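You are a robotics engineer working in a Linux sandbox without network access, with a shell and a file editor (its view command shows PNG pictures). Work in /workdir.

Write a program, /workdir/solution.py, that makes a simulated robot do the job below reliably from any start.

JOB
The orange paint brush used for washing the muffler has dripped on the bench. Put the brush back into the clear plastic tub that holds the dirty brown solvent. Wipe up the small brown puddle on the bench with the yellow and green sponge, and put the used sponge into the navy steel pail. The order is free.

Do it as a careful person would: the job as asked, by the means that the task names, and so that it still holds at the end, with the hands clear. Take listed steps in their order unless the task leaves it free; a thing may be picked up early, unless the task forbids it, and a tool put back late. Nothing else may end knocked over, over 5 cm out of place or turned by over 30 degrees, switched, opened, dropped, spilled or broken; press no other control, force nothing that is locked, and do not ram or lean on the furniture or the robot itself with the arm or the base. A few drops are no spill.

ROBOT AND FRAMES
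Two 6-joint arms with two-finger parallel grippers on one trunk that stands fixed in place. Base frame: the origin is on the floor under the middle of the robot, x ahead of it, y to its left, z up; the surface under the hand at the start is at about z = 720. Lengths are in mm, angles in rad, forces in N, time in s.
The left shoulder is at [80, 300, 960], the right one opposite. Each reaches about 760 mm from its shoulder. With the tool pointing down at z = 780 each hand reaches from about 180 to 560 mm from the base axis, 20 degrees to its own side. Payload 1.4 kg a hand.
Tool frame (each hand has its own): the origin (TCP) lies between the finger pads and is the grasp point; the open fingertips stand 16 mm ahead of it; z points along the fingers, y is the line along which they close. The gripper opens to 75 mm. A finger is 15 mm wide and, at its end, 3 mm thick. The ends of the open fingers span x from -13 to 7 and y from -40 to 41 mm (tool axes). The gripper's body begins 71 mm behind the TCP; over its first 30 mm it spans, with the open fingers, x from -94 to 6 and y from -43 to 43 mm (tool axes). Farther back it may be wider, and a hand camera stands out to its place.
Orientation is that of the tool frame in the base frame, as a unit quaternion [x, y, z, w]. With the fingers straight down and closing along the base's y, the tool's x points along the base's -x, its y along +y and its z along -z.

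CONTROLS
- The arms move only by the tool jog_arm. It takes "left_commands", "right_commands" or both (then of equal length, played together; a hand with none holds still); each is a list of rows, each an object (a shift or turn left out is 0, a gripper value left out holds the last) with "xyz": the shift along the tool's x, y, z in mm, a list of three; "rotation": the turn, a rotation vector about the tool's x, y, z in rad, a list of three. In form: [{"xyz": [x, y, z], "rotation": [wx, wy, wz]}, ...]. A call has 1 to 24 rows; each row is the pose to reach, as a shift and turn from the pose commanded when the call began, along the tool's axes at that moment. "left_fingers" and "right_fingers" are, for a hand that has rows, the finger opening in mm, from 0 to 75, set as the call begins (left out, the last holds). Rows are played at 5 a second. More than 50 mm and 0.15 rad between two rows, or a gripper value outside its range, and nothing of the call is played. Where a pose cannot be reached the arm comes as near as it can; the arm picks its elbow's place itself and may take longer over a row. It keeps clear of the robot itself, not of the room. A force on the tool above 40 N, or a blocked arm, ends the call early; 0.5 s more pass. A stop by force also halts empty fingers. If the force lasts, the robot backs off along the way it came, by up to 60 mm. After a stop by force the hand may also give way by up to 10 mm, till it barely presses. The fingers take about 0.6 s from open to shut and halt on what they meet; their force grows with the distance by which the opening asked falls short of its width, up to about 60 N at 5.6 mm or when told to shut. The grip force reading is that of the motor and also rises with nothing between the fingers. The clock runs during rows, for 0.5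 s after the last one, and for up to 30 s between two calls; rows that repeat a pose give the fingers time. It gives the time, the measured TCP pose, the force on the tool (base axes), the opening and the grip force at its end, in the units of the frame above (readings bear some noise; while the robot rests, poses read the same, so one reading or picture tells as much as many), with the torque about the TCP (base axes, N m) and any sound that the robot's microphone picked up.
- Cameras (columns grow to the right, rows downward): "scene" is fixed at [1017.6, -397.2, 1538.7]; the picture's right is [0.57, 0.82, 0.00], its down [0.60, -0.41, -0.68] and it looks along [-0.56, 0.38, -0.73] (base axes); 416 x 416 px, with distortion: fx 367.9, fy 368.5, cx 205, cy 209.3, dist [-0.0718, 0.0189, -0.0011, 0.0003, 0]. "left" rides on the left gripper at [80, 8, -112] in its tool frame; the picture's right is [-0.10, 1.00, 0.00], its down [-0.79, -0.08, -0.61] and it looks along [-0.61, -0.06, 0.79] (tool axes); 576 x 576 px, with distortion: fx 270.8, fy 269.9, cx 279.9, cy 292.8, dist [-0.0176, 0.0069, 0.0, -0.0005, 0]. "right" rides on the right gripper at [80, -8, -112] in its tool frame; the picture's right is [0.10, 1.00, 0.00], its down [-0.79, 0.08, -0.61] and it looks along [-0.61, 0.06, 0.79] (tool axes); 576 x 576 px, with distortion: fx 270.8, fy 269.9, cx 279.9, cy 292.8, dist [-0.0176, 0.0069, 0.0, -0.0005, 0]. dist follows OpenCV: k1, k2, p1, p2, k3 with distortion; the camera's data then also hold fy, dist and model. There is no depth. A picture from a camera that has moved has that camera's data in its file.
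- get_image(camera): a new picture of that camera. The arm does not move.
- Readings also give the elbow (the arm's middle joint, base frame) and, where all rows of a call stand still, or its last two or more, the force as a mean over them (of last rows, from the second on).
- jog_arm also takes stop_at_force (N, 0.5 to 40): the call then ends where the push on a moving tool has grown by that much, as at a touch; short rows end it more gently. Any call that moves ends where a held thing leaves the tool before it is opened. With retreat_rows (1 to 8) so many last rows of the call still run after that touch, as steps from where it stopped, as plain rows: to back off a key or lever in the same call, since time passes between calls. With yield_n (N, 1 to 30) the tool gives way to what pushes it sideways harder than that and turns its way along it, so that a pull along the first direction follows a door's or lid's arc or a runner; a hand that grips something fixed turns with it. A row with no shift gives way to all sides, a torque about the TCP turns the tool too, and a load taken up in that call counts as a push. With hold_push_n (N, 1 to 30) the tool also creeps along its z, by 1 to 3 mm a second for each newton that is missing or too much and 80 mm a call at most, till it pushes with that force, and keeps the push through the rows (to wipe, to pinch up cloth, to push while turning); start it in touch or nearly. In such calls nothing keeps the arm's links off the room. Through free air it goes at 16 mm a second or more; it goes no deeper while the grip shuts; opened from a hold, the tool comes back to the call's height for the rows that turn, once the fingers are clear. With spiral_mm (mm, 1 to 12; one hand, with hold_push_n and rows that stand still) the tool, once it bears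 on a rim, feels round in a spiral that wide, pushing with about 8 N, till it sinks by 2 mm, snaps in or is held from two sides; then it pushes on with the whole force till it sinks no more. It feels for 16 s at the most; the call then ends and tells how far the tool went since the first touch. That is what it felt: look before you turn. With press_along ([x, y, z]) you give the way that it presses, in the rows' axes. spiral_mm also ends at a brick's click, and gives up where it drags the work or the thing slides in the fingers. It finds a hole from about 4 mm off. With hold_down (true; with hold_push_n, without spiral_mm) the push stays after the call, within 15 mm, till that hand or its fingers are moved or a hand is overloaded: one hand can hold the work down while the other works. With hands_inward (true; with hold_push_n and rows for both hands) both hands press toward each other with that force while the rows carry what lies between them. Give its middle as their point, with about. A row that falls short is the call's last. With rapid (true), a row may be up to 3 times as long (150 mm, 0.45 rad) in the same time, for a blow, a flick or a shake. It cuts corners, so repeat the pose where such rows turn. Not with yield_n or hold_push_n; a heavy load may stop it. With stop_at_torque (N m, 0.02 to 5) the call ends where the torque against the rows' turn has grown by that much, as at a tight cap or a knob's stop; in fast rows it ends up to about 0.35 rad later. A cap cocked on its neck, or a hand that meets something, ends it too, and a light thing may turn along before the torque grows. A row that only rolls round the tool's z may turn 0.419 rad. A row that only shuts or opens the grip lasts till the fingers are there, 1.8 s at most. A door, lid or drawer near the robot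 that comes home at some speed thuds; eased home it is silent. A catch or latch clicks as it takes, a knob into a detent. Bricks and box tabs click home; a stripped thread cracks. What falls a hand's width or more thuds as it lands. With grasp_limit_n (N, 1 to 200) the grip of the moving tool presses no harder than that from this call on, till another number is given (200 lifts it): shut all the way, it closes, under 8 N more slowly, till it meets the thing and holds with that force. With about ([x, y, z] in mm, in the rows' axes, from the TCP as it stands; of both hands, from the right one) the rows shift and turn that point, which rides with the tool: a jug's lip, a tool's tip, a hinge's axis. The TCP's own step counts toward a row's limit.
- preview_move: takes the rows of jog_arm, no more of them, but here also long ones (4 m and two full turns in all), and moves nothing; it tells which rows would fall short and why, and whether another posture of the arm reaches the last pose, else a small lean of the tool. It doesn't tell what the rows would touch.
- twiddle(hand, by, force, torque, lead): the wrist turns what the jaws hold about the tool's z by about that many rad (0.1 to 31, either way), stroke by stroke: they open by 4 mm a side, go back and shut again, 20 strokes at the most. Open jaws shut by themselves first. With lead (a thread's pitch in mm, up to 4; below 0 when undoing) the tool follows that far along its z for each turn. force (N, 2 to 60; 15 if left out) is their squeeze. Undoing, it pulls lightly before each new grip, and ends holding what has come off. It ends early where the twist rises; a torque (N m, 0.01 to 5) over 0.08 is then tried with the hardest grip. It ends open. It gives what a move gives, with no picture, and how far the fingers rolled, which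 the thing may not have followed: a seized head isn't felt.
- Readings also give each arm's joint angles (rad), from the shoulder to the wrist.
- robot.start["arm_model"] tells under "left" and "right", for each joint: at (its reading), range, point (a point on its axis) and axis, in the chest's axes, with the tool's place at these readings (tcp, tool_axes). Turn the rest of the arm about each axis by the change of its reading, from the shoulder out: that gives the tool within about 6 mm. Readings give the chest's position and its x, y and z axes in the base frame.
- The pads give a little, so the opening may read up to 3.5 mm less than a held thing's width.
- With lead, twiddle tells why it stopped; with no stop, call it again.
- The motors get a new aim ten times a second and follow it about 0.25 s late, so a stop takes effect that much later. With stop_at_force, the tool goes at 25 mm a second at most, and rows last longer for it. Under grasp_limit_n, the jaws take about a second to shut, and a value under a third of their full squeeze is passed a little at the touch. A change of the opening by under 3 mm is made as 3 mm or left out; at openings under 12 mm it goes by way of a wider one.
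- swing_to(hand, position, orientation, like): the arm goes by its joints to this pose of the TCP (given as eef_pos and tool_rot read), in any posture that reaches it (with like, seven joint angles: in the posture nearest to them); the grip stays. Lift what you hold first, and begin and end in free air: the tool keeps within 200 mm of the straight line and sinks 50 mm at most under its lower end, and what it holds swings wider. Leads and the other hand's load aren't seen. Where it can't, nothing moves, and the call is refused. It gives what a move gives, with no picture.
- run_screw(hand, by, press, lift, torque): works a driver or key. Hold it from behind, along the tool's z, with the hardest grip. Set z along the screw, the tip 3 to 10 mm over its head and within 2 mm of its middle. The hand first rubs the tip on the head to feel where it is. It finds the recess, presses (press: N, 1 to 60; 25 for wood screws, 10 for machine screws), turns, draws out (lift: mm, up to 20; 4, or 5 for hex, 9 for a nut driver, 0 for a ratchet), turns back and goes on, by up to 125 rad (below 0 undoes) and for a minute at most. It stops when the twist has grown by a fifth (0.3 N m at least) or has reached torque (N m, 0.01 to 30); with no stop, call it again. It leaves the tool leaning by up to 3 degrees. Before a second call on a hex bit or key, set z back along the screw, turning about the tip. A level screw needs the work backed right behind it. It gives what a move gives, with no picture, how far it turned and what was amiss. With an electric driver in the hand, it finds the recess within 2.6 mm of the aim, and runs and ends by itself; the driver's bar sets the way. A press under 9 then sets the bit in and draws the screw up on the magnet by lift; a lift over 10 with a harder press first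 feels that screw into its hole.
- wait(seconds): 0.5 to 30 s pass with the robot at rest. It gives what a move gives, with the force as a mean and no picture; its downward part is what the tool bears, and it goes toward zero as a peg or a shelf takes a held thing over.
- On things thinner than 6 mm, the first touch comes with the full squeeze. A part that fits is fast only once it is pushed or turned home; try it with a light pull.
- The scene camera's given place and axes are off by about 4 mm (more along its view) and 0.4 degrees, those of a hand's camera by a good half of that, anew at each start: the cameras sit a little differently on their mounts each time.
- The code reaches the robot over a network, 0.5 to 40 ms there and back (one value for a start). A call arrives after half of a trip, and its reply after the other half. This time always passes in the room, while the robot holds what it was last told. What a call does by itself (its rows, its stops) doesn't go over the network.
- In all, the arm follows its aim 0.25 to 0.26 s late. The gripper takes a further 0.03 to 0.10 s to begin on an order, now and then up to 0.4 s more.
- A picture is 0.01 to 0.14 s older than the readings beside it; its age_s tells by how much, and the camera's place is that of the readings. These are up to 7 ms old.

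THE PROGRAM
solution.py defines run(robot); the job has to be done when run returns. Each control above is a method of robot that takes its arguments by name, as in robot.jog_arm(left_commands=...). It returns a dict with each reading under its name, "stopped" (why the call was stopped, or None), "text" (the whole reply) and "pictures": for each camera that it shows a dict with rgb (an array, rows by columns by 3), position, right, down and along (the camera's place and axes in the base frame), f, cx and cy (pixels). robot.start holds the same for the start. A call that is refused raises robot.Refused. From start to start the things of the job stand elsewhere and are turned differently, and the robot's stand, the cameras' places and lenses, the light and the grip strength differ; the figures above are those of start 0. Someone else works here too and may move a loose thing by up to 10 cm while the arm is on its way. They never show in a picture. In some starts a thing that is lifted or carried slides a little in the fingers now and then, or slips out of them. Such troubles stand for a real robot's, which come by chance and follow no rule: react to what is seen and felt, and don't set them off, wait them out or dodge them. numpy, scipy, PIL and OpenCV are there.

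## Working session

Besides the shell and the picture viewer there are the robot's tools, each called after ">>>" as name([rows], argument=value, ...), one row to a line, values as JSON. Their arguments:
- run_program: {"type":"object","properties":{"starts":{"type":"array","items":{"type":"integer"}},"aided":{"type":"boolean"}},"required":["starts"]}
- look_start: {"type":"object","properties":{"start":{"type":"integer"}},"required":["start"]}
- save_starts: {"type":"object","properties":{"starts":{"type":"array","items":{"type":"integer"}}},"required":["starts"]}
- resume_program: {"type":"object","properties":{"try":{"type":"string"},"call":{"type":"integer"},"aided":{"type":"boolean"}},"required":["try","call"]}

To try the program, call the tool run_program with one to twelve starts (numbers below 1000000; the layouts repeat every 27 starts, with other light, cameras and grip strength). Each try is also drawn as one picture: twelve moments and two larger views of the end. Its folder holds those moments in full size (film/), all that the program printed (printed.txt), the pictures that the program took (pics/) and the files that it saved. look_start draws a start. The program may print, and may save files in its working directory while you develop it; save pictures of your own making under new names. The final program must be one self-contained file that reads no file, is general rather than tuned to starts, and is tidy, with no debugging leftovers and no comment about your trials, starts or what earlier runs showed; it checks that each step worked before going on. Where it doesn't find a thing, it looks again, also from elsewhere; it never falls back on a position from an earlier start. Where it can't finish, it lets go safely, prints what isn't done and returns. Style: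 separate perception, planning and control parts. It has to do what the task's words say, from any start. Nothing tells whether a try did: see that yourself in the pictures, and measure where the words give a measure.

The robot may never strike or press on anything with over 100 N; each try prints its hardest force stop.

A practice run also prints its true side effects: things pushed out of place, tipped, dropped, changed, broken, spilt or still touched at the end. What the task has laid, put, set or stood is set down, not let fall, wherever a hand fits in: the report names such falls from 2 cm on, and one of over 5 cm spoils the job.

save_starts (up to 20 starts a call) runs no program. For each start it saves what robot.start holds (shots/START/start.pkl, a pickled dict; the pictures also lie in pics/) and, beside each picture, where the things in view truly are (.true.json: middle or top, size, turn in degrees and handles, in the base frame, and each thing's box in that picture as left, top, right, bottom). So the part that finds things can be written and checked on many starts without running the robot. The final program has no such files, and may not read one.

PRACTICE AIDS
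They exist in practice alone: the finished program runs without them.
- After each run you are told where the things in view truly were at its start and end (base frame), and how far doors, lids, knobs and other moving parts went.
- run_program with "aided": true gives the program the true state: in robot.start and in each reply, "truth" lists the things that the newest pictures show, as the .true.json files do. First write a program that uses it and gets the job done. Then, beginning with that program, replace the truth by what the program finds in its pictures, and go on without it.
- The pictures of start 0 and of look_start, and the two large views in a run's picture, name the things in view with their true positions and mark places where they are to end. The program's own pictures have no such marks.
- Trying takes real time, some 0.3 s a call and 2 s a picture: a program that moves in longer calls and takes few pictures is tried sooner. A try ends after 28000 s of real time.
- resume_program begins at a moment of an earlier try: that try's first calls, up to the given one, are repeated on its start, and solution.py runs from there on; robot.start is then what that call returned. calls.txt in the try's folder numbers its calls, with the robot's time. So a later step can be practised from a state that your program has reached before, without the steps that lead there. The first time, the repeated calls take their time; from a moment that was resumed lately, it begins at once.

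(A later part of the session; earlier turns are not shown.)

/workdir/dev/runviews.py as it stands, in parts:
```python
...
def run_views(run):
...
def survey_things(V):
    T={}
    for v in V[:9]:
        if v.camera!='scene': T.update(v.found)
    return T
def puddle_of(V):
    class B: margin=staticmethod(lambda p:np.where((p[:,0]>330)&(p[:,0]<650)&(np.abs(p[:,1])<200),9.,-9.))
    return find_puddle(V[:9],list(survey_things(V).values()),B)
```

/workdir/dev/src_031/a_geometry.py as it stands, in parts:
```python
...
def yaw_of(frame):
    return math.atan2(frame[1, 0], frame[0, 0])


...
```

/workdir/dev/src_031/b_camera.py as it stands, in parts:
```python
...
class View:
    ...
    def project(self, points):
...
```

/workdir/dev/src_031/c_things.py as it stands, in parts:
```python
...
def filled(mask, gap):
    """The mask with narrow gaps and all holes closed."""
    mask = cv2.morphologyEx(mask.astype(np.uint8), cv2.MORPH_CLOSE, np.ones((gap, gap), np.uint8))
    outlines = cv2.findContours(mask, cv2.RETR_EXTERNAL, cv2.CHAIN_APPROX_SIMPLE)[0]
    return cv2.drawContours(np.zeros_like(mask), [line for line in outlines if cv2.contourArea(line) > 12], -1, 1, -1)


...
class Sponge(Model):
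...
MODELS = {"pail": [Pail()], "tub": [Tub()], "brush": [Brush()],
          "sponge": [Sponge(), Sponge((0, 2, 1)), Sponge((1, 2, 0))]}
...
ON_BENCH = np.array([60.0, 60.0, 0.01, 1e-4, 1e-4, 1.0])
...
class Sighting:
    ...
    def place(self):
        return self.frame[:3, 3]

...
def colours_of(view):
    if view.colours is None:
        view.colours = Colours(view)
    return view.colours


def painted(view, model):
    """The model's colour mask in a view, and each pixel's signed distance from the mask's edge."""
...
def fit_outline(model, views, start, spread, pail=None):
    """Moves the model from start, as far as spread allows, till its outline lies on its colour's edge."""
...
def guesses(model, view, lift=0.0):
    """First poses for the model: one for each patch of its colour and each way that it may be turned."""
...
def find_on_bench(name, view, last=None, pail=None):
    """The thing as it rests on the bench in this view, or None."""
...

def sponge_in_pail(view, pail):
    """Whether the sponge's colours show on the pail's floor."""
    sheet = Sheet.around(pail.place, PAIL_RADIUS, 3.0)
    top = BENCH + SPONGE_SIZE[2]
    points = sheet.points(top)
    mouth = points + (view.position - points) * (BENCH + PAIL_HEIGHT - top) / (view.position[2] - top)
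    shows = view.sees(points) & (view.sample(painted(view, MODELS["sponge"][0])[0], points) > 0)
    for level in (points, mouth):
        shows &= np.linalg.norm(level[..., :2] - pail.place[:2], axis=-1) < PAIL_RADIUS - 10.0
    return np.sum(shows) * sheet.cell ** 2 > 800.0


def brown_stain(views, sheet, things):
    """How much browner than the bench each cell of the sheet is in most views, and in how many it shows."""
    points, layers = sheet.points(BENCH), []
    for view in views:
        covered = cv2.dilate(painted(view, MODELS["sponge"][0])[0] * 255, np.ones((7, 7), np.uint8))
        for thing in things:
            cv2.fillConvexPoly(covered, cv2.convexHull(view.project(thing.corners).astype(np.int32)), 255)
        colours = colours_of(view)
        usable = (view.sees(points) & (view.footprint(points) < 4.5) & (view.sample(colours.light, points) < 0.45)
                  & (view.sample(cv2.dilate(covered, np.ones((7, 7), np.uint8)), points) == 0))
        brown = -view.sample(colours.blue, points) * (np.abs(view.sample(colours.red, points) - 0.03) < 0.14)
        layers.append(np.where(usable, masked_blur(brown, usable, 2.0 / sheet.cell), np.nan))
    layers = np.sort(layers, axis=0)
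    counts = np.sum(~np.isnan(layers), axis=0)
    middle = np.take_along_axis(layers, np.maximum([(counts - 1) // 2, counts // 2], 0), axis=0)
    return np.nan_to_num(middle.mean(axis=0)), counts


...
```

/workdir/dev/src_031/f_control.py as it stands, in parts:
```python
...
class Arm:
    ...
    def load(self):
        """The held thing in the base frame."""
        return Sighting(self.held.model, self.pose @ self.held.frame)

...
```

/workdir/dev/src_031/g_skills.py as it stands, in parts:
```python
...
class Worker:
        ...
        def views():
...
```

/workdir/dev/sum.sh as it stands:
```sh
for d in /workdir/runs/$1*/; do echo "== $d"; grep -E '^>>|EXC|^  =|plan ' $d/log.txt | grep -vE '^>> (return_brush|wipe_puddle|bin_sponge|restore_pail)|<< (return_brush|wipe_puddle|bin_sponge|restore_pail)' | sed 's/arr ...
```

>>> run_program(starts=[10800,10803,10807,10808,10809,10811,10812,10815,10816,10817])

```text
start 10800: the program ran to its end; ended at 271 s after 166 calls; force stops 0; side effects: none; picture: runs/033_start10800/film.png
truly, at the start (base frame, mm): orange paint brush middle [449.0, -155.0, 726.0], turned -38.0 degrees; clear plastic tub middle [409.0, 238.0, 749.0], turned 17.0 degrees; sponge middle [616.0, 162.0, 736.0]; navy steel pail middle [696.0, -130.0, 795.0], turned -110.0 degrees; chrome heat shield middle [725.0, 285.0, 728.0], turned -76.0 degrees; exhaust paint lid middle [725.0, 155.0, 722.0], turned -90.0 degrees
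truly, at the end (base frame, mm): orange paint brush middle [408.0, 258.0, 760.0], turned -73.0 degrees; clear plastic tub middle [409.0, 238.0, 749.0], turned 17.0 degrees; sponge middle [674.0, -108.0, 740.0]; navy steel pail middle [687.0, -131.0, 795.0], turned -109.0 degrees
t271 real724 pics50

start 10803: the program ran to its end; ended at 173 s after 97 calls; force stops 0; side effects: sponge was laid on the spill, not wiped over it; picture: runs/033_start10803/film.png
truly, at the start (base frame, mm): orange paint brush middle [471.0, -221.0, 726.0], turned -15.0 degrees; clear plastic tub middle [529.0, 255.0, 749.0], turned 58.0 degrees; sponge middle [657.0, 58.0, 736.0]; navy steel pail middle [746.0, -108.0, 795.0], turned -172.0 degrees; chrome heat shield middle [775.0, 235.0, 728.0], turned -76.0 degrees
truly, at the end (base frame, mm): orange paint brush middle [514.0, 266.0, 760.0], turned -33.0 degrees; clear plastic tub middle [529.0, 255.0, 749.0], turned 57.0 degrees; sponge middle [657.0, 58.0, 736.0]; navy steel pail middle [737.0, -108.0, 795.0], turned -168.0 degrees
Not done: the puddle is not wiped up (there is no way to work on the sponge).
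Not done: the sponge is not in the pail (there is no way to work on the sponge).
t173 real334 pics32 ['there is no way to work on the sponge', 'there is no way to work on the sponge', 'there is no way to work on the sponge', 'there is no way to work on the sponge', 'there is no way to work on the sponge', 'there is no way to work on the sponge', 'there is no way to work on the sponge', 'there is no way to work on the sponge', 'there is no way to work on the sponge', 'there is no way to work on the sponge', 'there is no way to work on the sponge', 'there is no way to work on the sponge', 'there is no way to work on the sponge', 'there is no way to work on the sponge', 'there is no way to work on the sponge', 'there is no way to work on the sponge', 'there is no way to work on the sponge', 'there is no way to work on the sponge', 'there is no way to work on the sponge', 'there is no way to work on the sponge', 'there is no way to work on the sponge', 'there is no way to work on the sponge', 'there is no way to work on the sponge', 'there is no way to work on the sponge', 'there is no way to work on the sponge', 'there is no way to work on the sponge', 'there is no way to work on the sponge', 'there is no way to work on the sponge', 'there is no way to work on the sponge', 'there is no way to work on the sponge', 'there is no way to work on the sponge']

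start 10807: the program ran to its end; ended at 243 s after 153 calls; force stops 0; side effects: none; picture: runs/033_start10807/film.png
truly, at the start (base frame, mm): orange paint brush middle [386.0, -115.0, 726.0], turned 1.0 degrees; clear plastic tub middle [462.0, 259.0, 749.0], turned -14.0 degrees; sponge middle [576.0, 59.0, 736.0]; navy steel pail middle [632.0, -188.0, 795.0], turned 51.0 degrees; chrome heat shield middle [675.0, 235.0, 728.0], turned -76.0 degrees; exhaust paint lid middle [675.0, 105.0, 722.0], turned -90.0 degrees; steel parts tray middle [810.0, 245.0, 734.0], turned -88.0 degrees
truly, at the end (base frame, mm): orange paint brush middle [456.0, 235.0, 761.0], turned 76.0 degrees; clear plastic tub middle [462.0, 259.0, 749.0], turned -14.0 degrees; sponge middle [611.0, -189.0, 740.0]; navy steel pail middle [629.0, -184.0, 795.0], turned 53.0 degrees; chrome heat shield middle [675.0, 235.0, 728.0], turned -76.0 degrees
t243 real648 pics43

start 10808: the program ran to its end; ended at 351 s after 245 calls; force stops 0; side effects: none; picture: runs/033_start10808/film.png
truly, at the start (base frame, mm): orange paint brush middle [390.0, -185.0, 726.0], turned 122.0 degrees; clear plastic tub middle [414.0, 203.0, 749.0], turned -144.0 degrees; sponge middle [591.0, 74.0, 736.0]; navy steel pail middle [588.0, -176.0, 795.0], turned 77.0 degrees; chrome heat shield middle [725.0, 235.0, 728.0], turned -76.0 degrees; exhaust paint lid middle [725.0, 105.0, 722.0], turned -90.0 degrees
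truly, at the end (base frame, mm): orange paint brush middle [403.0, 220.0, 759.0], turned -55.0 degrees; clear plastic tub middle [410.0, 205.0, 749.0], turned -147.0 degrees; sponge middle [580.0, -172.0, 740.0]; navy steel pail middle [593.0, -167.0, 795.0], turned 84.0 degrees
t351 real1029 pics80

start 10809: the program ran to its end; ended at 335 s after 248 calls; force stops 0; side effects: none; picture: runs/033_start10809/film.png
truly, at the start (base frame, mm): orange paint brush middle [371.0, -296.0, 726.0], turned 116.0 degrees; clear plastic tub middle [406.0, 208.0, 749.0], turned 22.0 degrees; sponge middle [614.0, 64.0, 736.0]; navy steel pail middle [590.0, -191.0, 795.0], turned 63.0 degrees; chrome heat shield middle [725.0, 235.0, 728.0], turned -76.0 degrees; exhaust paint lid middle [725.0, 105.0, 722.0], turned -90.0 degrees
truly, at the end (base frame, mm): orange paint brush middle [403.0, 227.0, 760.0], turned -67.0 degrees; clear plastic tub middle [406.0, 208.0, 749.0], turned 22.0 degrees; sponge middle [561.0, -200.0, 740.0]; navy steel pail middle [578.0, -195.0, 795.0], turned 64.0 degrees
t335 real895 pics83

start 10811: the program ran to its end; ended at 299 s after 219 calls; force stops 0; side effects: none; picture: runs/033_start10811/film.png
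truly, at the start (base frame, mm): orange paint brush middle [338.0, -131.0, 726.0], turned 66.0 degrees; clear plastic tub middle [414.0, 176.0, 749.0], turned 113.0 degrees; sponge middle [587.0, 83.0, 736.0]; navy steel pail middle [534.0, -155.0, 795.0], turned -108.0 degrees; chrome heat shield middle [675.0, 235.0, 728.0], turned -76.0 degrees; exhaust paint lid middle [675.0, 105.0, 722.0], turned -90.0 degrees; steel parts tray middle [810.0, 245.0, 734.0], turned -88.0 degrees
truly, at the end (base frame, mm): orange paint brush middle [395.0, 164.0, 761.0], turned 23.0 degrees; clear plastic tub middle [414.0, 176.0, 749.0], turned 113.0 degrees; sponge middle [456.0, -171.0, 740.0]; navy steel pail middle [483.0, -181.0, 795.0], turned -109.0 degrees; chrome heat shield middle [675.0, 235.0, 728.0], turned -76.0 degrees
t299 real882 pics70 ['the pail has moved']

start 10812: the program ran to its end; ended at 293 s after 188 calls; force stops 0; side effects: none; picture: runs/033_start10812/film.png
truly, at the start (base frame, mm): orange paint brush middle [422.0, -129.0, 726.0], turned -107.0 degrees; clear plastic tub middle [392.0, 266.0, 749.0], turned -17.0 degrees; sponge middle [525.0, 222.0, 736.0]; navy steel pail middle [688.0, -73.0, 795.0], turned -8.0 degrees; chrome heat shield middle [725.0, 285.0, 728.0], turned -76.0 degrees; exhaust paint lid middle [725.0, 155.0, 722.0], turned -90.0 degrees
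truly, at the end (base frame, mm): orange paint brush middle [386.0, 246.0, 760.0], turned 73.0 degrees; clear plastic tub middle [392.0, 266.0, 749.0], turned -17.0 degrees; sponge middle [668.0, -54.0, 740.0]; navy steel pail middle [684.0, -71.0, 795.0], turned -8.0 degrees
t293 real774 pics57 ['the right hand has met something on its way down']

start 10815: the program ran to its end; ended at 314 s after 203 calls; force stops 0; side effects: none; picture: runs/033_start10815/film.png
truly, at the start (base frame, mm): orange paint brush middle [472.0, -306.0, 726.0], turned 148.0 degrees; clear plastic tub middle [475.0, 232.0, 749.0], turned 143.0 degrees; sponge middle [623.0, 127.0, 736.0]; navy steel pail middle [729.0, -107.0, 795.0], turned 29.0 degrees; chrome heat shield middle [775.0, 235.0, 728.0], turned -76.0 degrees
truly, at the end (base frame, mm): orange paint brush middle [465.0, 216.0, 760.0], turned 55.0 degrees; clear plastic tub middle [475.0, 232.0, 749.0], turned 143.0 degrees; sponge middle [684.0, -102.0, 740.0]; navy steel pail middle [709.0, -107.0, 795.0], turned 31.0 degrees
t314 real830 pics64

start 10816: the program ran to its end; ended at 225 s after 155 calls; force stops 0; side effects: none; picture: runs/033_start10816/film.png
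truly, at the start (base frame, mm): orange paint brush middle [305.0, -137.0, 726.0], turned -91.0 degrees; clear plastic tub middle [353.0, 209.0, 749.0], turned 116.0 degrees; sponge middle [546.0, 131.0, 736.0]; navy steel pail middle [544.0, -184.0, 795.0], turned -173.0 degrees; chrome heat shield middle [675.0, 235.0, 728.0], turned -76.0 degrees; exhaust paint lid middle [675.0, 105.0, 722.0], turned -90.0 degrees; steel parts tray middle [810.0, 245.0, 734.0], turned -88.0 degrees
truly, at the end (base frame, mm): orange paint brush middle [335.0, 200.0, 760.0], turned 27.0 degrees; clear plastic tub middle [353.0, 209.0, 749.0], turned 116.0 degrees; sponge middle [525.0, -188.0, 740.0]; navy steel pail middle [544.0, -184.0, 795.0], turned -173.0 degrees; chrome heat shield middle [675.0, 235.0, 728.0], turned -76.0 degrees
t225 real667 pics50

start 10817: the program ran to its end; ended at 352 s after 227 calls; force stops 0; side effects: none; picture: runs/033_start10817/film.png
truly, at the start (base frame, mm): orange paint brush middle [540.0, -145.0, 726.0], turned 82.0 degrees; clear plastic tub middle [386.0, 206.0, 749.0], turned 85.0 degrees; sponge middle [582.0, 138.0, 736.0]; navy steel pail middle [699.0, -118.0, 795.0], turned -101.0 degrees; chrome heat shield middle [725.0, 235.0, 728.0], turned -76.0 degrees; exhaust paint lid middle [725.0, 105.0, 722.0], turned -90.0 degrees
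truly, at the end (base frame, mm): orange paint brush middle [362.0, 208.0, 761.0], turned -5.0 degrees; clear plastic tub middle [386.0, 206.0, 749.0], turned 85.0 degrees; sponge middle [674.0, -124.0, 740.0]; navy steel pail middle [690.0, -118.0, 795.0], turned -99.0 degrees
t352 real937 pics66
```

```bash
cd /workdir; dev/sum.sh 033_start10803 2500; grep -E 'LOOK' runs/033_start10803/log.txt | cut -c1-230 | head -34; dev/sum.sh 033_start10808 3500; dev/sum.sh 033_start10812 3500
```

```text
== /workdir/runs/033_start10803/
>> survey t0; = find_puddle 1600, [531.7, 36.9], [88., 96.];>> take brush t24; plan brush right, [ 459. , -214.2, 737. ], lean 0, cost 0.0; = drift [0.5 0.4];>> lay t39;>> take brush t54; plan brush left, [455.7, 20. , 735. ], lean 20, cost 2.0; = drift [-0.7 -0.1];>> lean_brush t73; plan tub left, [491.8, 280.8, 776.6], lean 0, cost 0.0; plan tub left, [490.2, 283.5, 776.6], lean 0, cost 0.0; plan tub left, [491.3, 283.5, 777.4], lean 5, cost 0.0; = drift [-1.2 0.6]; = find_anyhow [509.6 270.9 762.6] y-32 a0.86 s1.00 e2.7, pitch -18, None;>> take sponge t97; plan sponge None;<< take EXC Setback there is no way to work on the sponge;>> take sponge t97; plan sponge None;<< take EXC Setback there is no way to work on the sponge;>> take sponge t97; plan sponge None;<< take EXC Setback there is no way to work on the sponge;>> take sponge t97; plan sponge None;<< take EXC Setback there is no way to work on the sponge;>> take sponge t97; plan sponge None;<< take EXC Setback there is no way to work on the sponge;>> take sponge t97; plan sponge None;<< take EXC Setback there is no way to work on the sponge;>> take sponge t97; plan sponge None;<< take EXC Setback there is no way to work on the sponge;>> take sponge t97; plan sponge None;<< take EXC Setback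 there is no way to work on the sponge;>> take sponge t97; plan sponge None;<< take EXC Setback there is no way to work on the sponge;>> take sponge t97; plan sponge None;<< take EXC Setback there is no way to work on the sponge;>> take sponge t97; plan sponge None;<< take EXC Setback there is no way to work on the sponge;>> take sponge t97; plan sponge None;<< take EXC Setback there is no way to work on the sponge;>> take sponge t97; plan sponge None;<< take EXC Setback there is no way to work on the sponge;>> take sponge t97; plan sponge None;<< take EXC Setback there is no way to work on the sponge;>> take sponge t97; plan sponge None;<< take EXC Setback there is no way to work on the sponge;>> take sponge t97; plan sponge None;<< take EXC Setback there is no way to work on the sponge;>> move_pail t97; plan pail right, [ 713.2, -111.9, 848.7], lean 55, cost 0.0; plan pail right, [ 699.3, -107.5, 860.7], lean 55, cost 0.0; = drift [-1.6 -0.2];>> take sponge t146; plan sponge None;<< take EXC Setback there is no way to work on the sponge;>> take sponge t146; plan sponge None;<< take EXC Setback there is no way to work on the sponge;>> take sponge t146; plan sponge None;<< take EXC Setback there is no way to work 

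  LOOK 1 left R1.7/2.0 tub [524.4 255.4 720. ] y148 a0.97 s1.00 e2.3
  LOOK 2 left R1.4/1.9 pail [ 750.3 -107.5  720. ] y38 a0.98 s0.43 e5.6 | tub [527.2 259.5 720. ] y149 a0.89 s0.86 e4.1 | sponge [656.6  62.6 736. ] y15 a0.85 s0.74 e4.3
  LOOK 3 left R2.2/2.7 tub [523.1 258.1 720. ] y146 a0.81 s1.00 e3.4 | brush [ 475.5 -224.4  726. ] y-15 a0.98 s1.00 e4.7 | sponge [658.5  58.5 736. ] y9 a0.99 s0.58 e4.8
  LOOK 4 right R1.9/2.3 pail [ 746.8 -104.5  720. ] y24 a0.87 s0.37 e5.9 | brush [ 474.4 -218.4  726. ] y-14 a0.99 s1.00 e2.6 | sponge [656.1  61.6 736. ] y9 a1.00 s0.71 e5.8
  LOOK 5 right R1.5/2.1 pail [ 747.3 -104.5  720. ] y39 a1.00 s0.30 e6.1 | brush [ 474.8 -219.9  726. ] y-14 a0.99 s1.00 e3.3 | sponge [657.2  62.  736. ] y6 a0.87 s1.00 e3.8
  LOOK 6 right R1.9/2.9 brush [ 475.4 -218.5  726. ] y-15 a0.98 s1.00 e3.0 | sponge [657.9  63.9 736. ] y8 a0.98 s1.00 e4.7
  LOOK 7 right R1.7/2.3 pail [ 744.6 -103.5  720. ] y39 a0.98 s0.30 e6.5 | brush [ 475.8 -217.1  726. ] y-14 a0.99 s1.00 e1.9 | sponge [657.2  63.4 736. ] y10 a0.99 s0.67 e4.6
  LOOK 8 right R1.6/2.1 brush [ 475.7 -216.8  726. ] y-14 a0.96 s1.00 e1.8 | sponge [658.2  64.1 736. ] y10 a0.89 s0.44 e6.4
  LOOK 9 right R1.1/1.9 sponge [658.3  64.2 736. ] y11 a0.93 s0.39 e6.8
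  LOOK 10 scene R1.3/1.5 pail [ 745.6 -102.5  720. ] y32 a1.00 s0.98 e3.8 | tub [531.  257.1 720. ] y147 a0.95 s1.00 e6.2 | sponge [673.   65.9 765. ] y97 a0.94 s1.00 e4.7
  LOOK 11 scene R0.9/1.2 pail [ 745.8 -102.5  720. ] y32 a1.00 s0.96 e3.8 | tub [531. 257. 720.] y147 a0.95 s1.00 e6.2 | sponge [673.3  66.1 765. ] y97 a0.95 s1.00 e4.7
  LOOK 12 scene R1.1/1.2 pail [ 745.7 -102.5  720. ] y37 a1.00 s0.99 e3.8 | tub [531.  256.8 720. ] y147 a0.95 s1.00 e6.1 | sponge [672.8  65.9 765. ] y97 a0.95 s1.00 e4.6
  LOOK 13 right R1.2/1.7 
  LOOK 14 right R1.7/2.3 pail [742.5 -96.3 720. ] y37 a0.90 s0.21 e8.7 | brush [461.4  -1.6 726. ] y-75 a0.99 s1.00 e1.9
  LOOK 15 left R1.3/1.9 brush [460.8  -1.2 726. ] y-75 a0.99 s1.00 e1.8
  LOOK 16 left R1.7/2.4 brush [460.4  -0.6 726. ] y-75 a0.96 s1.00 e1.8
  LOOK 17 left R1.9/2.7 
  LOOK 18 left R1.9/2.5 tub [523.6 263.1 720. ] y149 a0.98 s0.39 e3.2
  LOOK 19 left R1.5/2.2 tub [524.  262.8 720. ] y148 a0.98 s0.35 e2.8
  LOOK 20 left R1.4/2.2 tub [522.7 263.8 720. ] y148 a0.91 s0.29 e3.2
  LOOK 21 left R1.3/2.0 
  LOOK 22 left R1.6/2.4 
  LOOK 23 right R1.2/1.9 pail [749.4 -90.6 720. ] y40 a0.93 s1.00 e2.0
  LOOK 24 right R1.7/2.4 pail [747.7 -91.2 720. ] y113 a0.95 s1.00 e2.3
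  LOOK 25 right R2.3/3.0 
  LOOK 26 scene R2.1/2.2 pail [ 539.2 -156.   720. ] y4 a1.00 s1.00 e5.0 | sponge [671.9  69.6 765. ] y104 a0.96 s1.00 e4.5
  LOOK 27 scene R1.0/1.2 pail [ 539.3 -155.9  720. ] y22 a1.00 s1.00 e5.0 | sponge [672.1  69.4 765. ] y105 a0.96 s1.00 e4.5
  LOOK 28 right R1.4/2.1 pail [ 538.5 -155.   720. ] y22 a0.99 s0.45 e5.0
  LOOK 29 right R1.5/2.3 
  LOOK 30 scene R2.0/2.1 pail [ 540.6 -155.7  720. ] y30 a1.00 s0.92 e5.1 | sponge [673.1  70.3 765. ] y105 a0.97 s1.00 e4.4
  LOOK 31 right R1.9/2.7 pail [733.  -97.8 720. ] y-2 a0.92 s0.37 e6.3
  LOOK 32 scene R1.9/2.0 pail [736.8 -97.6 720. ] y-0 a1.00 s0.97 e3.9 | sponge [672.7  71.4 765. ] y99 a0.90 s1.00 e4.8
== /workdir/runs/033_start10808/
>> survey t0; = find_puddle 1715, [480.8, 24.9], [ 88., 102.];>> take brush t24; plan brush right, [ 394.3, -209.1, 737. ], lean 0, cost 0.0; = drift [-1.2 -0.3];>> lay t42;>> take brush t66; plan brush left, [398. , 16.7, 736.7], lean 5, cost 0.5; = drift [1.9 0.8];>> lean_brush t88; plan tub left, [393.4, 220. , 776. ], lean 8, cost 0.0; = drift [0.7 1. ]; = find_anyhow [408.3 206.9 762.2] y-55 a0.99 s1.00 e3.0, pitch -17, None;>> take sponge t111; plan sponge left, [585.3, 58.8, 750.4], lean 13, cost 4.7; = drift [ 0.5 -2.4]; = wiping 1715 share 1.00 [80, 56];>> wipe t130; = puddle_remains 34; = wiping 34 share 1.00 [40];>> wipe t194; = puddle_remains 0;>> lay t229;>> move_pail t250; plan pail right, [ 523.2, -205. , 855.2], lean 25, cost 0.0; = drift [ 0.5 -2.3];>> take sponge t274; plan sponge right, [362.2, -41.8, 751. ], lean 0, cost 0.0; plan sponge right, [359.2, -47.5, 751. ], lean 0, cost 0.0; = drift [-1.6 1.5];>> lower_sponge t293; plan pail right, [ 496. , -208.9, 923.3], lean 9, cost 8.4; = drift [-0.2 -2.9]; = sponge_in_pail True;>> move_pail t329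; plan pail right, [ 392.4, -224.4, 807.4], lean 30, cost 0.0; = drift [-0.4 0.5];>> clear_hands t348;

== /workdir/runs/033_start10812/
>> survey t0; = find_puddle 1762, [485.9, 77.6], [ 90., 104.];>> take brush t24; plan brush left, [ 432.2, -110.7, 733.4], lean 30, cost 3.0; = drift [-0.7 -0.3];>> lean_brush t46; plan tub left, [385.5, 223. , 782.8], lean 10, cost 0.0; plan tub left, [389.6, 224.4, 779.2], lean 12, cost 0.0; = drift [0.8 1. ]; = find_anyhow [396.7 240.1 765.4] y72 a0.98 s1.00 e3.5, pitch -19, None;>> take sponge t75; plan sponge left, [536. , 209.8, 747. ], lean 0, cost 0.0; = drift [1.2 0.5]; = wiping 1762 share 1.00 [96, 96];>> wipe t94; = puddle_remains 0;>> lay t154;>> move_pail t172; plan pail right, [ 640.9, -102.6, 852.3], lean 40, cost 0.0; = drift [-1. -0.7];<< move_pail EXC Setback the right hand has met something on its way down;>> move_pail t189; plan pail right, [ 638.9, -103.9, 852.3], lean 40, cost 0.0; = drift [-0.9 -0.5];>> take sponge t208; plan sponge right, [401.3, -28.3, 751. ], lean 0, cost 0.0; = drift [-1.5 0.9];>> lower_sponge t226; plan pail right, [ 498.8, -108.1, 928.4], lean 12, cost 6.1; = drift [-0.9 0.6]; = sponge_in_pail True;>> move_pail t268; plan pail right, [ 398. , -185.3, 807.4], lean 30, cost 0.0; = drift [-1.1 -0.4];>> clear_hands t289;
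```

View /workdir/runs/033_start10803/film.png

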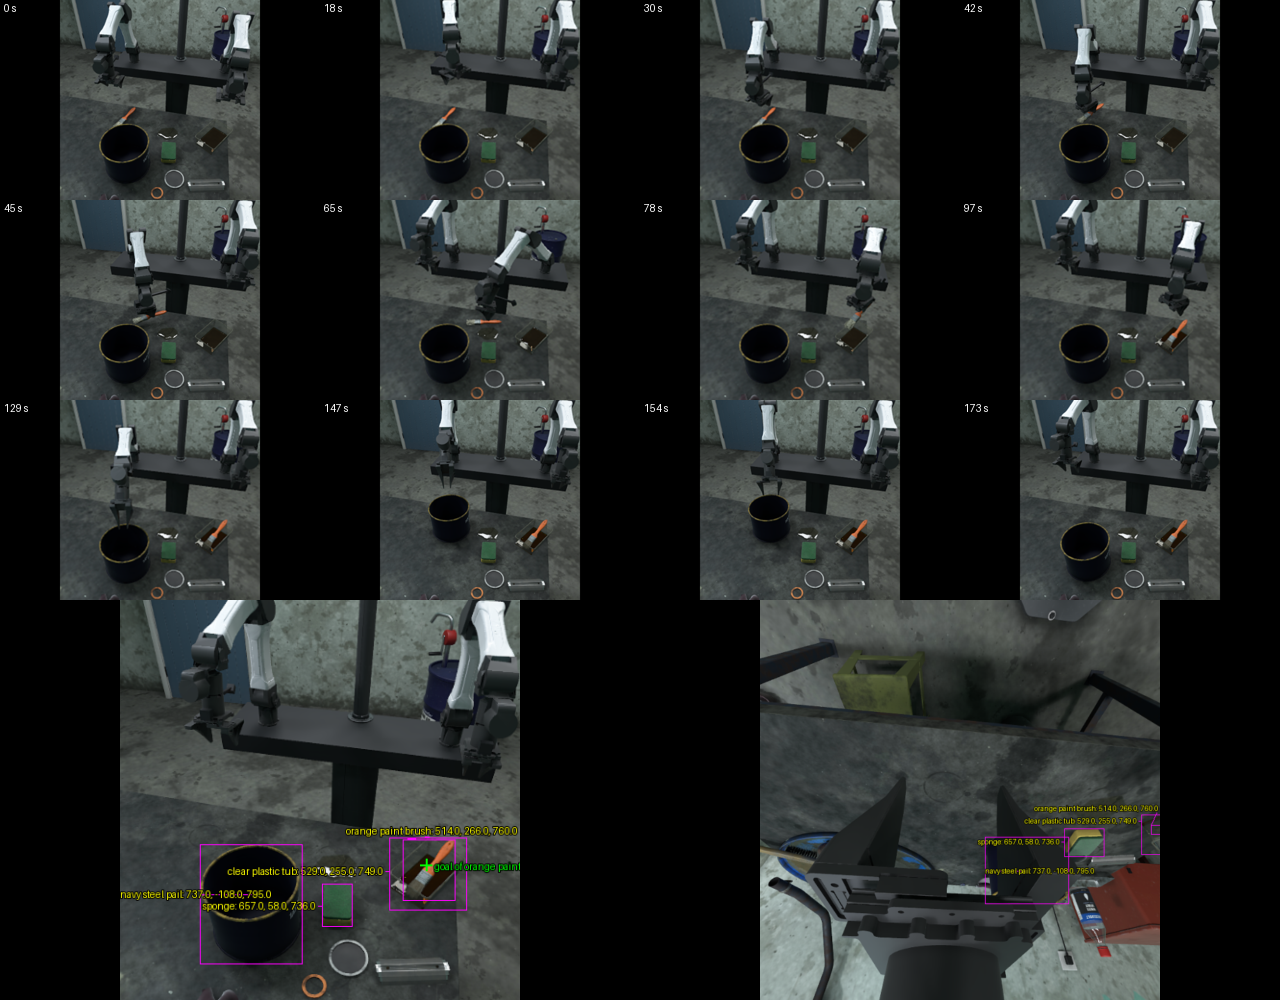

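```bash
cd /workdir; cat dev/runviews.py; cat > dev/t10803.py <<'EOF'
exec(open('/workdir/dev/runviews.py').read())
V=run_views('033_10803') if True else None
v=[v for v in V if v.camera=='scene'][1]
c=v.project(np.array([657,58,736.])).astype(int); m=painted(v,MODELS['sponge'][0])[0]
cr=lambda im:cv2.resize(im[c[1]-35:c[1]+35,c[0]-35:c[0]+35],(420,420),interpolation=cv2.INTER_NEAREST)
C=colours_of(v)
cv2.imwrite('/workdir/v/a.png',np.hstack([cr((255*(v.rgb[...,::-1]/255.)**.7).astype(np.uint8)),cr(np.dstack([m*255]*3))]))
for r in range(c[1]-2,c[1]+24,2): print(r,C.red[r,c[0]].round(2),C.blue[r,c[0]].round(2),C.light[r,c[0]].round(2))
for M in MODELS['sponge']:
    print([ (f.place.round(),round(f.agree,2),round(f.error,1)) for f in [fit_outline(M,[v],s,ON_BENCH) for s in guesses(M,v)] if f])
EOF
python3 dev/t10803.py; awk '/>> move_pail t172/,/>> take sponge t208/' runs/033_start10812/log.txt | cut -c1-200
```

```text
import sys; sys.path.insert(0,'/workdir/dev'); from data import *; exec(load('abcde'))
np.set_printoptions(precision=2,suppress=True,linewidth=200)
def run_views(run):
    d=glob.glob(f'/workdir/runs/{run.replace("_","_start")}')[0]
    fs=sorted(glob.glob(d+'/pics/*.png'),key=lambda f:int(f.split('/')[-1].split('_')[0])); D=pickle.load(open(d+'/views.pkl','rb')); V=[]
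    for i,x in enumerate(D):
        f=fs[i] if i>2 else [g for g in fs[:3] if x['camera'] in g.split('/')[-1]][0]
        v=View.__new__(View); v.__dict__.update(x); v.rgb=np.ascontiguousarray(cv2.imread(f)[...,::-1]); v.open=np.unpackbits(x['open']).reshape(v.rgb.shape[:2]); v.colours=None; v.masks={}
        v.found={n:Sighting(MODELS[n][0],f) for n,f in v.found.items()}
        V.append(v)
    return V
def checks(run):
    d=glob.glob(f'/workdir/runs/{run.replace("_","_start")}')[0]; out=[]; L=[]
    import re
    for l in open(d+'/log.txt'):
        m=re.match(r'\s+LOOK (\d+) (left|right)',l)
        if m: L.append(int(m[1])+2)
        if l.startswith('>> wipe_puddle'): L=[]
        if '= puddle_remains' in l and 'None' not in l: out.append((L,l.split()[-1]))
    return out
def survey_things(V):
    T={}
    for v in V[:9]:
        if v.camera!='scene': T.update(v.found)
    return T
def puddle_of(V):
    class B: margin=staticmethod(lambda p:np.where((p[:,0]>330)&(p[:,0]<650)&(np.abs(p[:,1])<200),9.,-9.))
    return find_puddle(V[:9],list(survey_things(V).values()),B)
313 -0.47 -0.32 0.12
315 -0.45 -0.31 0.11
317 -0.44 -0.31 0.11
319 -0.42 -0.29 0.14
321 -0.42 -0.28 0.12
323 -0.43 -0.28 0.09
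325 -0.42 -0.28 0.08
327 -0.39 -0.27 0.06
329 -0.38 -0.28 -0.08
331 -0.36 -0.56 -0.81
333 -0.05 -0.61 -0.39
335 -0.03 -0.7 -0.47
337 -0.02 -0.59 -0.55
[(array([651.,  63., 736.]), 0.75, 6.2), (array([648.,  61., 736.]), 0.35, 7.7)]
[(array([658.,  63., 750.]), 0.43, 7.2)]
[(array([677.,  66., 765.]), 0.71, 5.5), (array([673.,  66., 765.]), 0.94, 4.7)]
>> move_pail t172
  plan pail ('right', array([ 640.9, -102.6,  852.3]), 'lean 40', 'cost 0.0') 0.0s
    l t176.2 use>park>travel>swing n15 R4.0 pos [322.7 340.7 923. ] err [ 2.7  0.7 -2. ] F [3.8, 0.1, 0.9] w 75.1 g 0.1  
    r t177.7 close_in>close_in>open_to>fingers n3 R1.6 pos [ 322.5 -342.5  925.9] err [ 0.5  0.6 -0. ] F [-2.1, 0.5, -1.5] w 30.7 g 0.1  
    r t181.3 close_in>close_in>travel>swing n15 R4.9 pos [ 627.4 -108.6  955.4] err [ 0.7 -1.2  5.1] F [-7.7, -3.2, -2.5] w 30.7 g 0.0  
  LOOK 37 right R1.4/2.3 pail [692.9 -85.1 720. ] y116 a1.00 s0.99 e2.0
    r t183.3 close_in>close_in>travel>swing n3 R2.2 pos [ 643.8 -103.2  909.7] err [ 3.6 -0.3  9.4] F [0.0, 0.2, 3.0] w 30.7 g 0.0  
  LOOK 38 right R1.4/2.2 pail [692.6 -85.3 720. ] y117 a0.97 s0.86 e2.0
  = drift [-1.  -0.7]
    r t186.1 __enter__>lowered>follow>slide n7 R3.2 pos [ 633.5 -106.   849.1] err [ -1.8  -2.3 -10.2] F [7.5, 3.1, -0.3] w 30.7 g 0.0  
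    r t187.0 __enter__>lowered>follow>slide n2 R1.0 pos [ 641.6 -103.1  866.4] err [ 0.8 -1.5  6. ] F [-4.8, -1.3, -0.9] w 30.7 g 0.0  
    r t188.9 __enter__>lowered>nudge>slide n7 R2.4 pos [ 642.6 -102.5  917.6] err [ 1.8 -0.9  7.2] F [-7.7, -2.7, -1.5] w 30.7 g 0.1  
<< move_pail EXC Setback the right hand has met something on its way down
<< bin_sponge EXC Setback the right hand has met something on its way down
>> bin_sponge t189
>> move_pail t189
  plan pail ('right', array([ 638.9, -103.9,  852.3]), 'lean 40', 'cost 0.0') 0.0s
    r t190.1 close_in>close_in>travel>swing n3 R1.9 pos [ 626.5 -107.   943.4] err [ 1.8  1.7 -7. ] F [7.4, 1.8, 2.0] w 30.7 g 0.1  
  LOOK 39 right R1.2/2.1 pail [692.6 -85.1 720. ] y119 a0.99 s0.92 e2.1
    r t192.1 close_in>close_in>travel>swing n3 R2.2 pos [ 641.8 -101.4  908.9] err [1.9 1.5 8.6] F [7.2, 1.8, 2.2] w 30.7 g 0.1  
  LOOK 40 right R1.4/2.3 pail [692.4 -85.1 720. ] y118 a0.97 s0.86 e2.0
  = drift [-0.9 -0.5]
    r t194.9 __enter__>lowered>follow>slide n7 R3.7 pos [ 636.  -105.1  855.4] err [-1.  -0.1 -3.9] F [4.2, 2.4, 0.3] w 30.7 g 0.1  
    r t195.8 __enter__>lowered>follow>slide n2 R1.2 pos [ 637.6 -103.3  857.9] err [-2.2  0.   1.6] F [-6.5, -2.5, -0.3] w 30.7 g 0.1  
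    r t201.8 g>move_pail>haul>slide n25 R9.5 pos [ 470.3 -160.7  861.3] err [8.4 2.8 5.1] F [4.9, 1.1, -0.2] w 30.7 g 0.1  
    r t203.0 move_pail>haul>nudge>slide n3 R1.8 pos [ 464.9 -162.6  863.4] err [11.3  3.7  7.2] F [4.2, 1.0, -0.7] w 30.7 g 0.0  
    r t204.3 move_pail>ease>nudge>slide n4 R1.8 pos [ 473.9 -159.1  858.2] err [-1.3 -0.1  2. ] F [-4.2, -1.5, -0.4] w 30.7 g 0.1  
    r t206.2 __exit__>lowered>nudge>slide n7 R2.3 pos [ 473.7 -159.3  902.3] err [-1.5 -0.3 -8.6] F [0.0, -0.3, -1.8] w 30.7 g 0.1  
    r t207.5 g>move_pail>rise>slide n4 R1.5 pos [ 473.9 -159.4  946.1] err [-1.3 -0.4 -9.7] F [1.0, -0.3, -2.6] w 30.7 g 0.0  
  LOOK 41 right R1.3/2.2 pail [ 534.7 -137.4  720. ] y2 a1.00 s0.90 e2.0 | sponge [401.6  -2.4 736. ] y-91 a1.00 s0.36 e3.2
<< bin_sponge False
>> bin_sponge t208
>> take sponge t208
```

View /workdir/v/a.png

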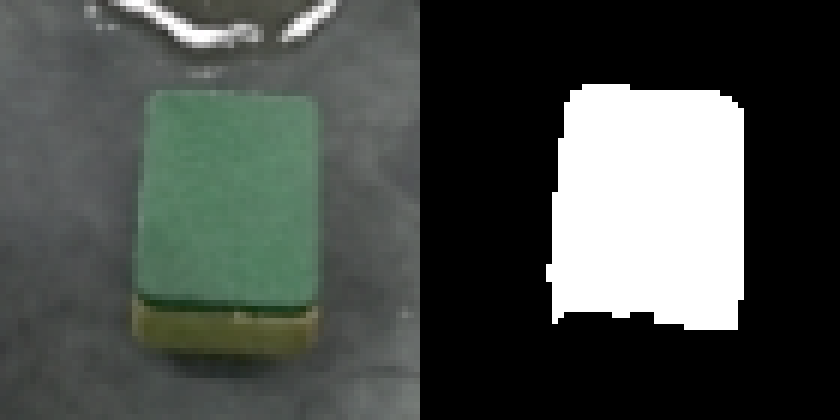

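```bash
cd /workdir; cat > dev/tshade.py <<'EOF'
exec(open('/workdir/dev/runviews.py').read())
old=Sponge.paint
def mk(red,blue):
    def paint(colours):
        green = (colours.red < -0.13) & (colours.blue < -0.08)
        yellow = (colours.red < 0.3) & (colours.blue < -0.3) & (colours.light > -0.2)
        shaded = (colours.red < red) & (colours.blue < blue) & (colours.light > -0.9)
        return filled(green | yellow | shaded, 3)
    return paint
P={'old':old,'a':mk(.06,-.4),'b':mk(.12,-.45),'c':mk(.03,-.3)}
runs=sorted(glob.glob('/workdir/runs/*/views.pkl'))
runs=[r.split('/')[-2].replace('_start','_') for r in runs][int(sys.argv[1])::2]
out=[]
for run in runs:
    try: V=run_views(run)
    except Exception as e: continue
    if len(V)<12: continue
    V=V[:9]; T=survey_things(V); row={}
    for k,p in P.items():
        Sponge.paint=staticmethod(p); R=[]
        for v in V:
            v.masks={}; f=find_on_bench('sponge',v,None,T.get('pail'))
            R.append(None if f is None else (MODELS['sponge'].index(f.model),*f.place[:2],np.degrees(yaw_of(f.frame))%180,f.agree,f.error,v.camera=='scene'))
        row[k]=R
    out.append((run,row)); pickle.dump(out,open(f'/workdir/dev/shade{sys.argv[1]}.pkl','wb'))
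EOF
ls runs/*/views.pkl | wc -l; (OMP_NUM_THREADS=1 timeout 560 python3 dev/tshade.py 0 & OMP_NUM_THREADS=1 timeout 560 python3 dev/tshade.py 1; wait)
cat > dev/tshade2.py <<'EOF'
import pickle,numpy as np
O=pickle.load(open('dev/shade0.pkl','rb'))+pickle.load(open('dev/shade1.pkl','rb')); print(len(O))
for k in O[0][1]:
    n=wrong=far=0; ag=[];d=[];ds=[];ags=[];yw=[];W=[]
    for run,row in O:
        R=[r for r in row[k] if r]; F=np.array([r for r in R if r[0]==0 and not r[6]])
        if len(F)==0: continue
        c=np.median(F[:,1:3],0); y=F[np.argmax(F[:,4]),3]
        for r in R:
            n+=1
            if r[0]: wrong+=1; W.append((run,r[6],round(r[4],2),round(r[5],1))); continue
            e=np.hypot(*(r[1:3]-c))
            if e>20: far+=1; continue
            (ags if r[6] else ag).append(r[4]); (ds if r[6] else d).append(e); yw.append(abs((r[3]-y+90)%180-90))
    print(k,n,'wrong',wrong,'far',far,'hand agree %.3f d %.2f p95 %.1f'%(np.mean(ag),np.mean(d),np.percentile(d,95)),'scene n%d agree %.3f d %.2f p95 %.1f'%(len(ags),np.mean(ags),np.mean(ds),np.percentile(ds,95)),'yaw %.2f'%np.mean(yw),W)
EOF
python3 dev/tshade2.py
```

```text
101
74
old 352 wrong 7 far 0 hand agree 0.961 d 0.83 p95 2.2 scene n60 agree 0.943 d 2.56 p95 4.7 yaw 0.91 [('020_139', True, 0.95, 4.8), ('033_10803', True, 0.95, 4.7), ('020_158', False, 0.79, 4.4), ('021_142', True, 0.76, 6.1), ('022_149', True, 0.88, 4.3), ('025_2715', True, 0.9, 5.1), ('025_2719', True, 0.85, 5.3)]
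a 357 wrong 1 far 0 hand agree 0.962 d 0.80 p95 2.2 scene n72 agree 0.971 d 1.64 p95 2.9 yaw 0.86 [('020_158', False, 0.79, 4.4)]
b 358 wrong 1 far 0 hand agree 0.963 d 0.80 p95 2.2 scene n72 agree 0.972 d 1.86 p95 3.1 yaw 0.88 [('020_158', False, 0.79, 4.4)]
c 358 wrong 1 far 0 hand agree 0.961 d 0.82 p95 2.2 scene n72 agree 0.959 d 1.54 p95 2.8 yaw 0.94 [('020_158', False, 0.79, 4.4)]
```

```bash
cd /workdir; cat > dev/tshade3.py <<'EOF'
exec(open('/workdir/dev/runviews.py').read())
import re
old=Sponge.paint
def new(colours):
    green = (colours.red < -0.13) & (colours.blue < -0.08)
    yellow = (colours.red < 0.3) & (colours.blue < -0.3) & (colours.light > -0.2)
    shaded = (colours.red < .06) & (colours.blue < -.4) & (colours.light > -0.9)
    return filled(green | yellow | shaded, 3)
src=open('/workdir/src/c_things.py').read(); f=src[src.index('def sponge_in_pail'):src.index('def brown_stain')]
exec(f.replace('sponge_in_pail','area').replace(' > 800.0',''))
runs=sorted(glob.glob('/workdir/runs/*/views.pkl'))
runs=[r.split('/')[-2].replace('_start','_') for r in runs][int(sys.argv[1])::2]
for run in runs:
    try: V=run_views(run)
    except Exception as e: continue
    if len(V)<12: continue
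    log=open(glob.glob(f'/workdir/runs/{run.replace("_","_start")}')[0]+'/log.txt').read()
    if '= sponge_in_pail True' not in log: continue
    k=int(re.findall(r'LOOK (\d+)',log[:log.rindex('= sponge_in_pail True')])[-1])+2
    k0=int(re.findall(r'LOOK (\d+)',log[:log.index('>> lower_sponge')])[-1])+2
    row=[]
    for p in (old,new):
        Sponge.paint=staticmethod(p)
        for v in V: v.masks={}
        P=puddle_of(V)
        emp=[area(v,v.found['pail']) for v in V[9:k0] if v.camera=='right' and 'pail' in v.found]
        row.append((0 if P is None else len(P),max(emp,default=0),area(V[k],V[k].found['pail']) if 'pail' in V[k].found else -1))
    print(run,*row[0],'|',*row[1],flush=True)
EOF
(OMP_NUM_THREADS=1 timeout 560 python3 dev/tshade3.py 0 > fk/s0.txt & OMP_NUM_THREADS=1 timeout 560 python3 dev/tshade3.py 1 > fk/s1.txt; wait); cat fk/s0.txt fk/s1.txt | awk '{d=$6-$2; if(d<mn)mn=d; if($3>e0)e0=$3; if($7>e1)e1=$7; if(m0==""||$4<m0)m0=$4; if(m1==""||$8<m1)m1=$8; n++} END{print n,"puddle loss",mn,"empty max",e0,e1,"full min",m0,m1}'; cat fk/s0.txt fk/s1.txt | sort -k8 -n | head -5;  cat fk/s0.txt fk/s1.txt | awk '$6-$2<-10 || $7>100'
```

```text
72 puddle loss  empty max   full min -1 -1
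025_2704 1683 0.0 -1 | 1683 0.0 -1
019_123 1735 0.0 1782.0 | 1735 0.0 1782.0
023_2001 1619 0.0 2682.0 | 1619 0.0 2682.0
021_151 1768 0.0 3024.0 | 1768 0.0 3024.0
017_108 1787 0.0 3123.0 | 1787 0.0 3123.0
```

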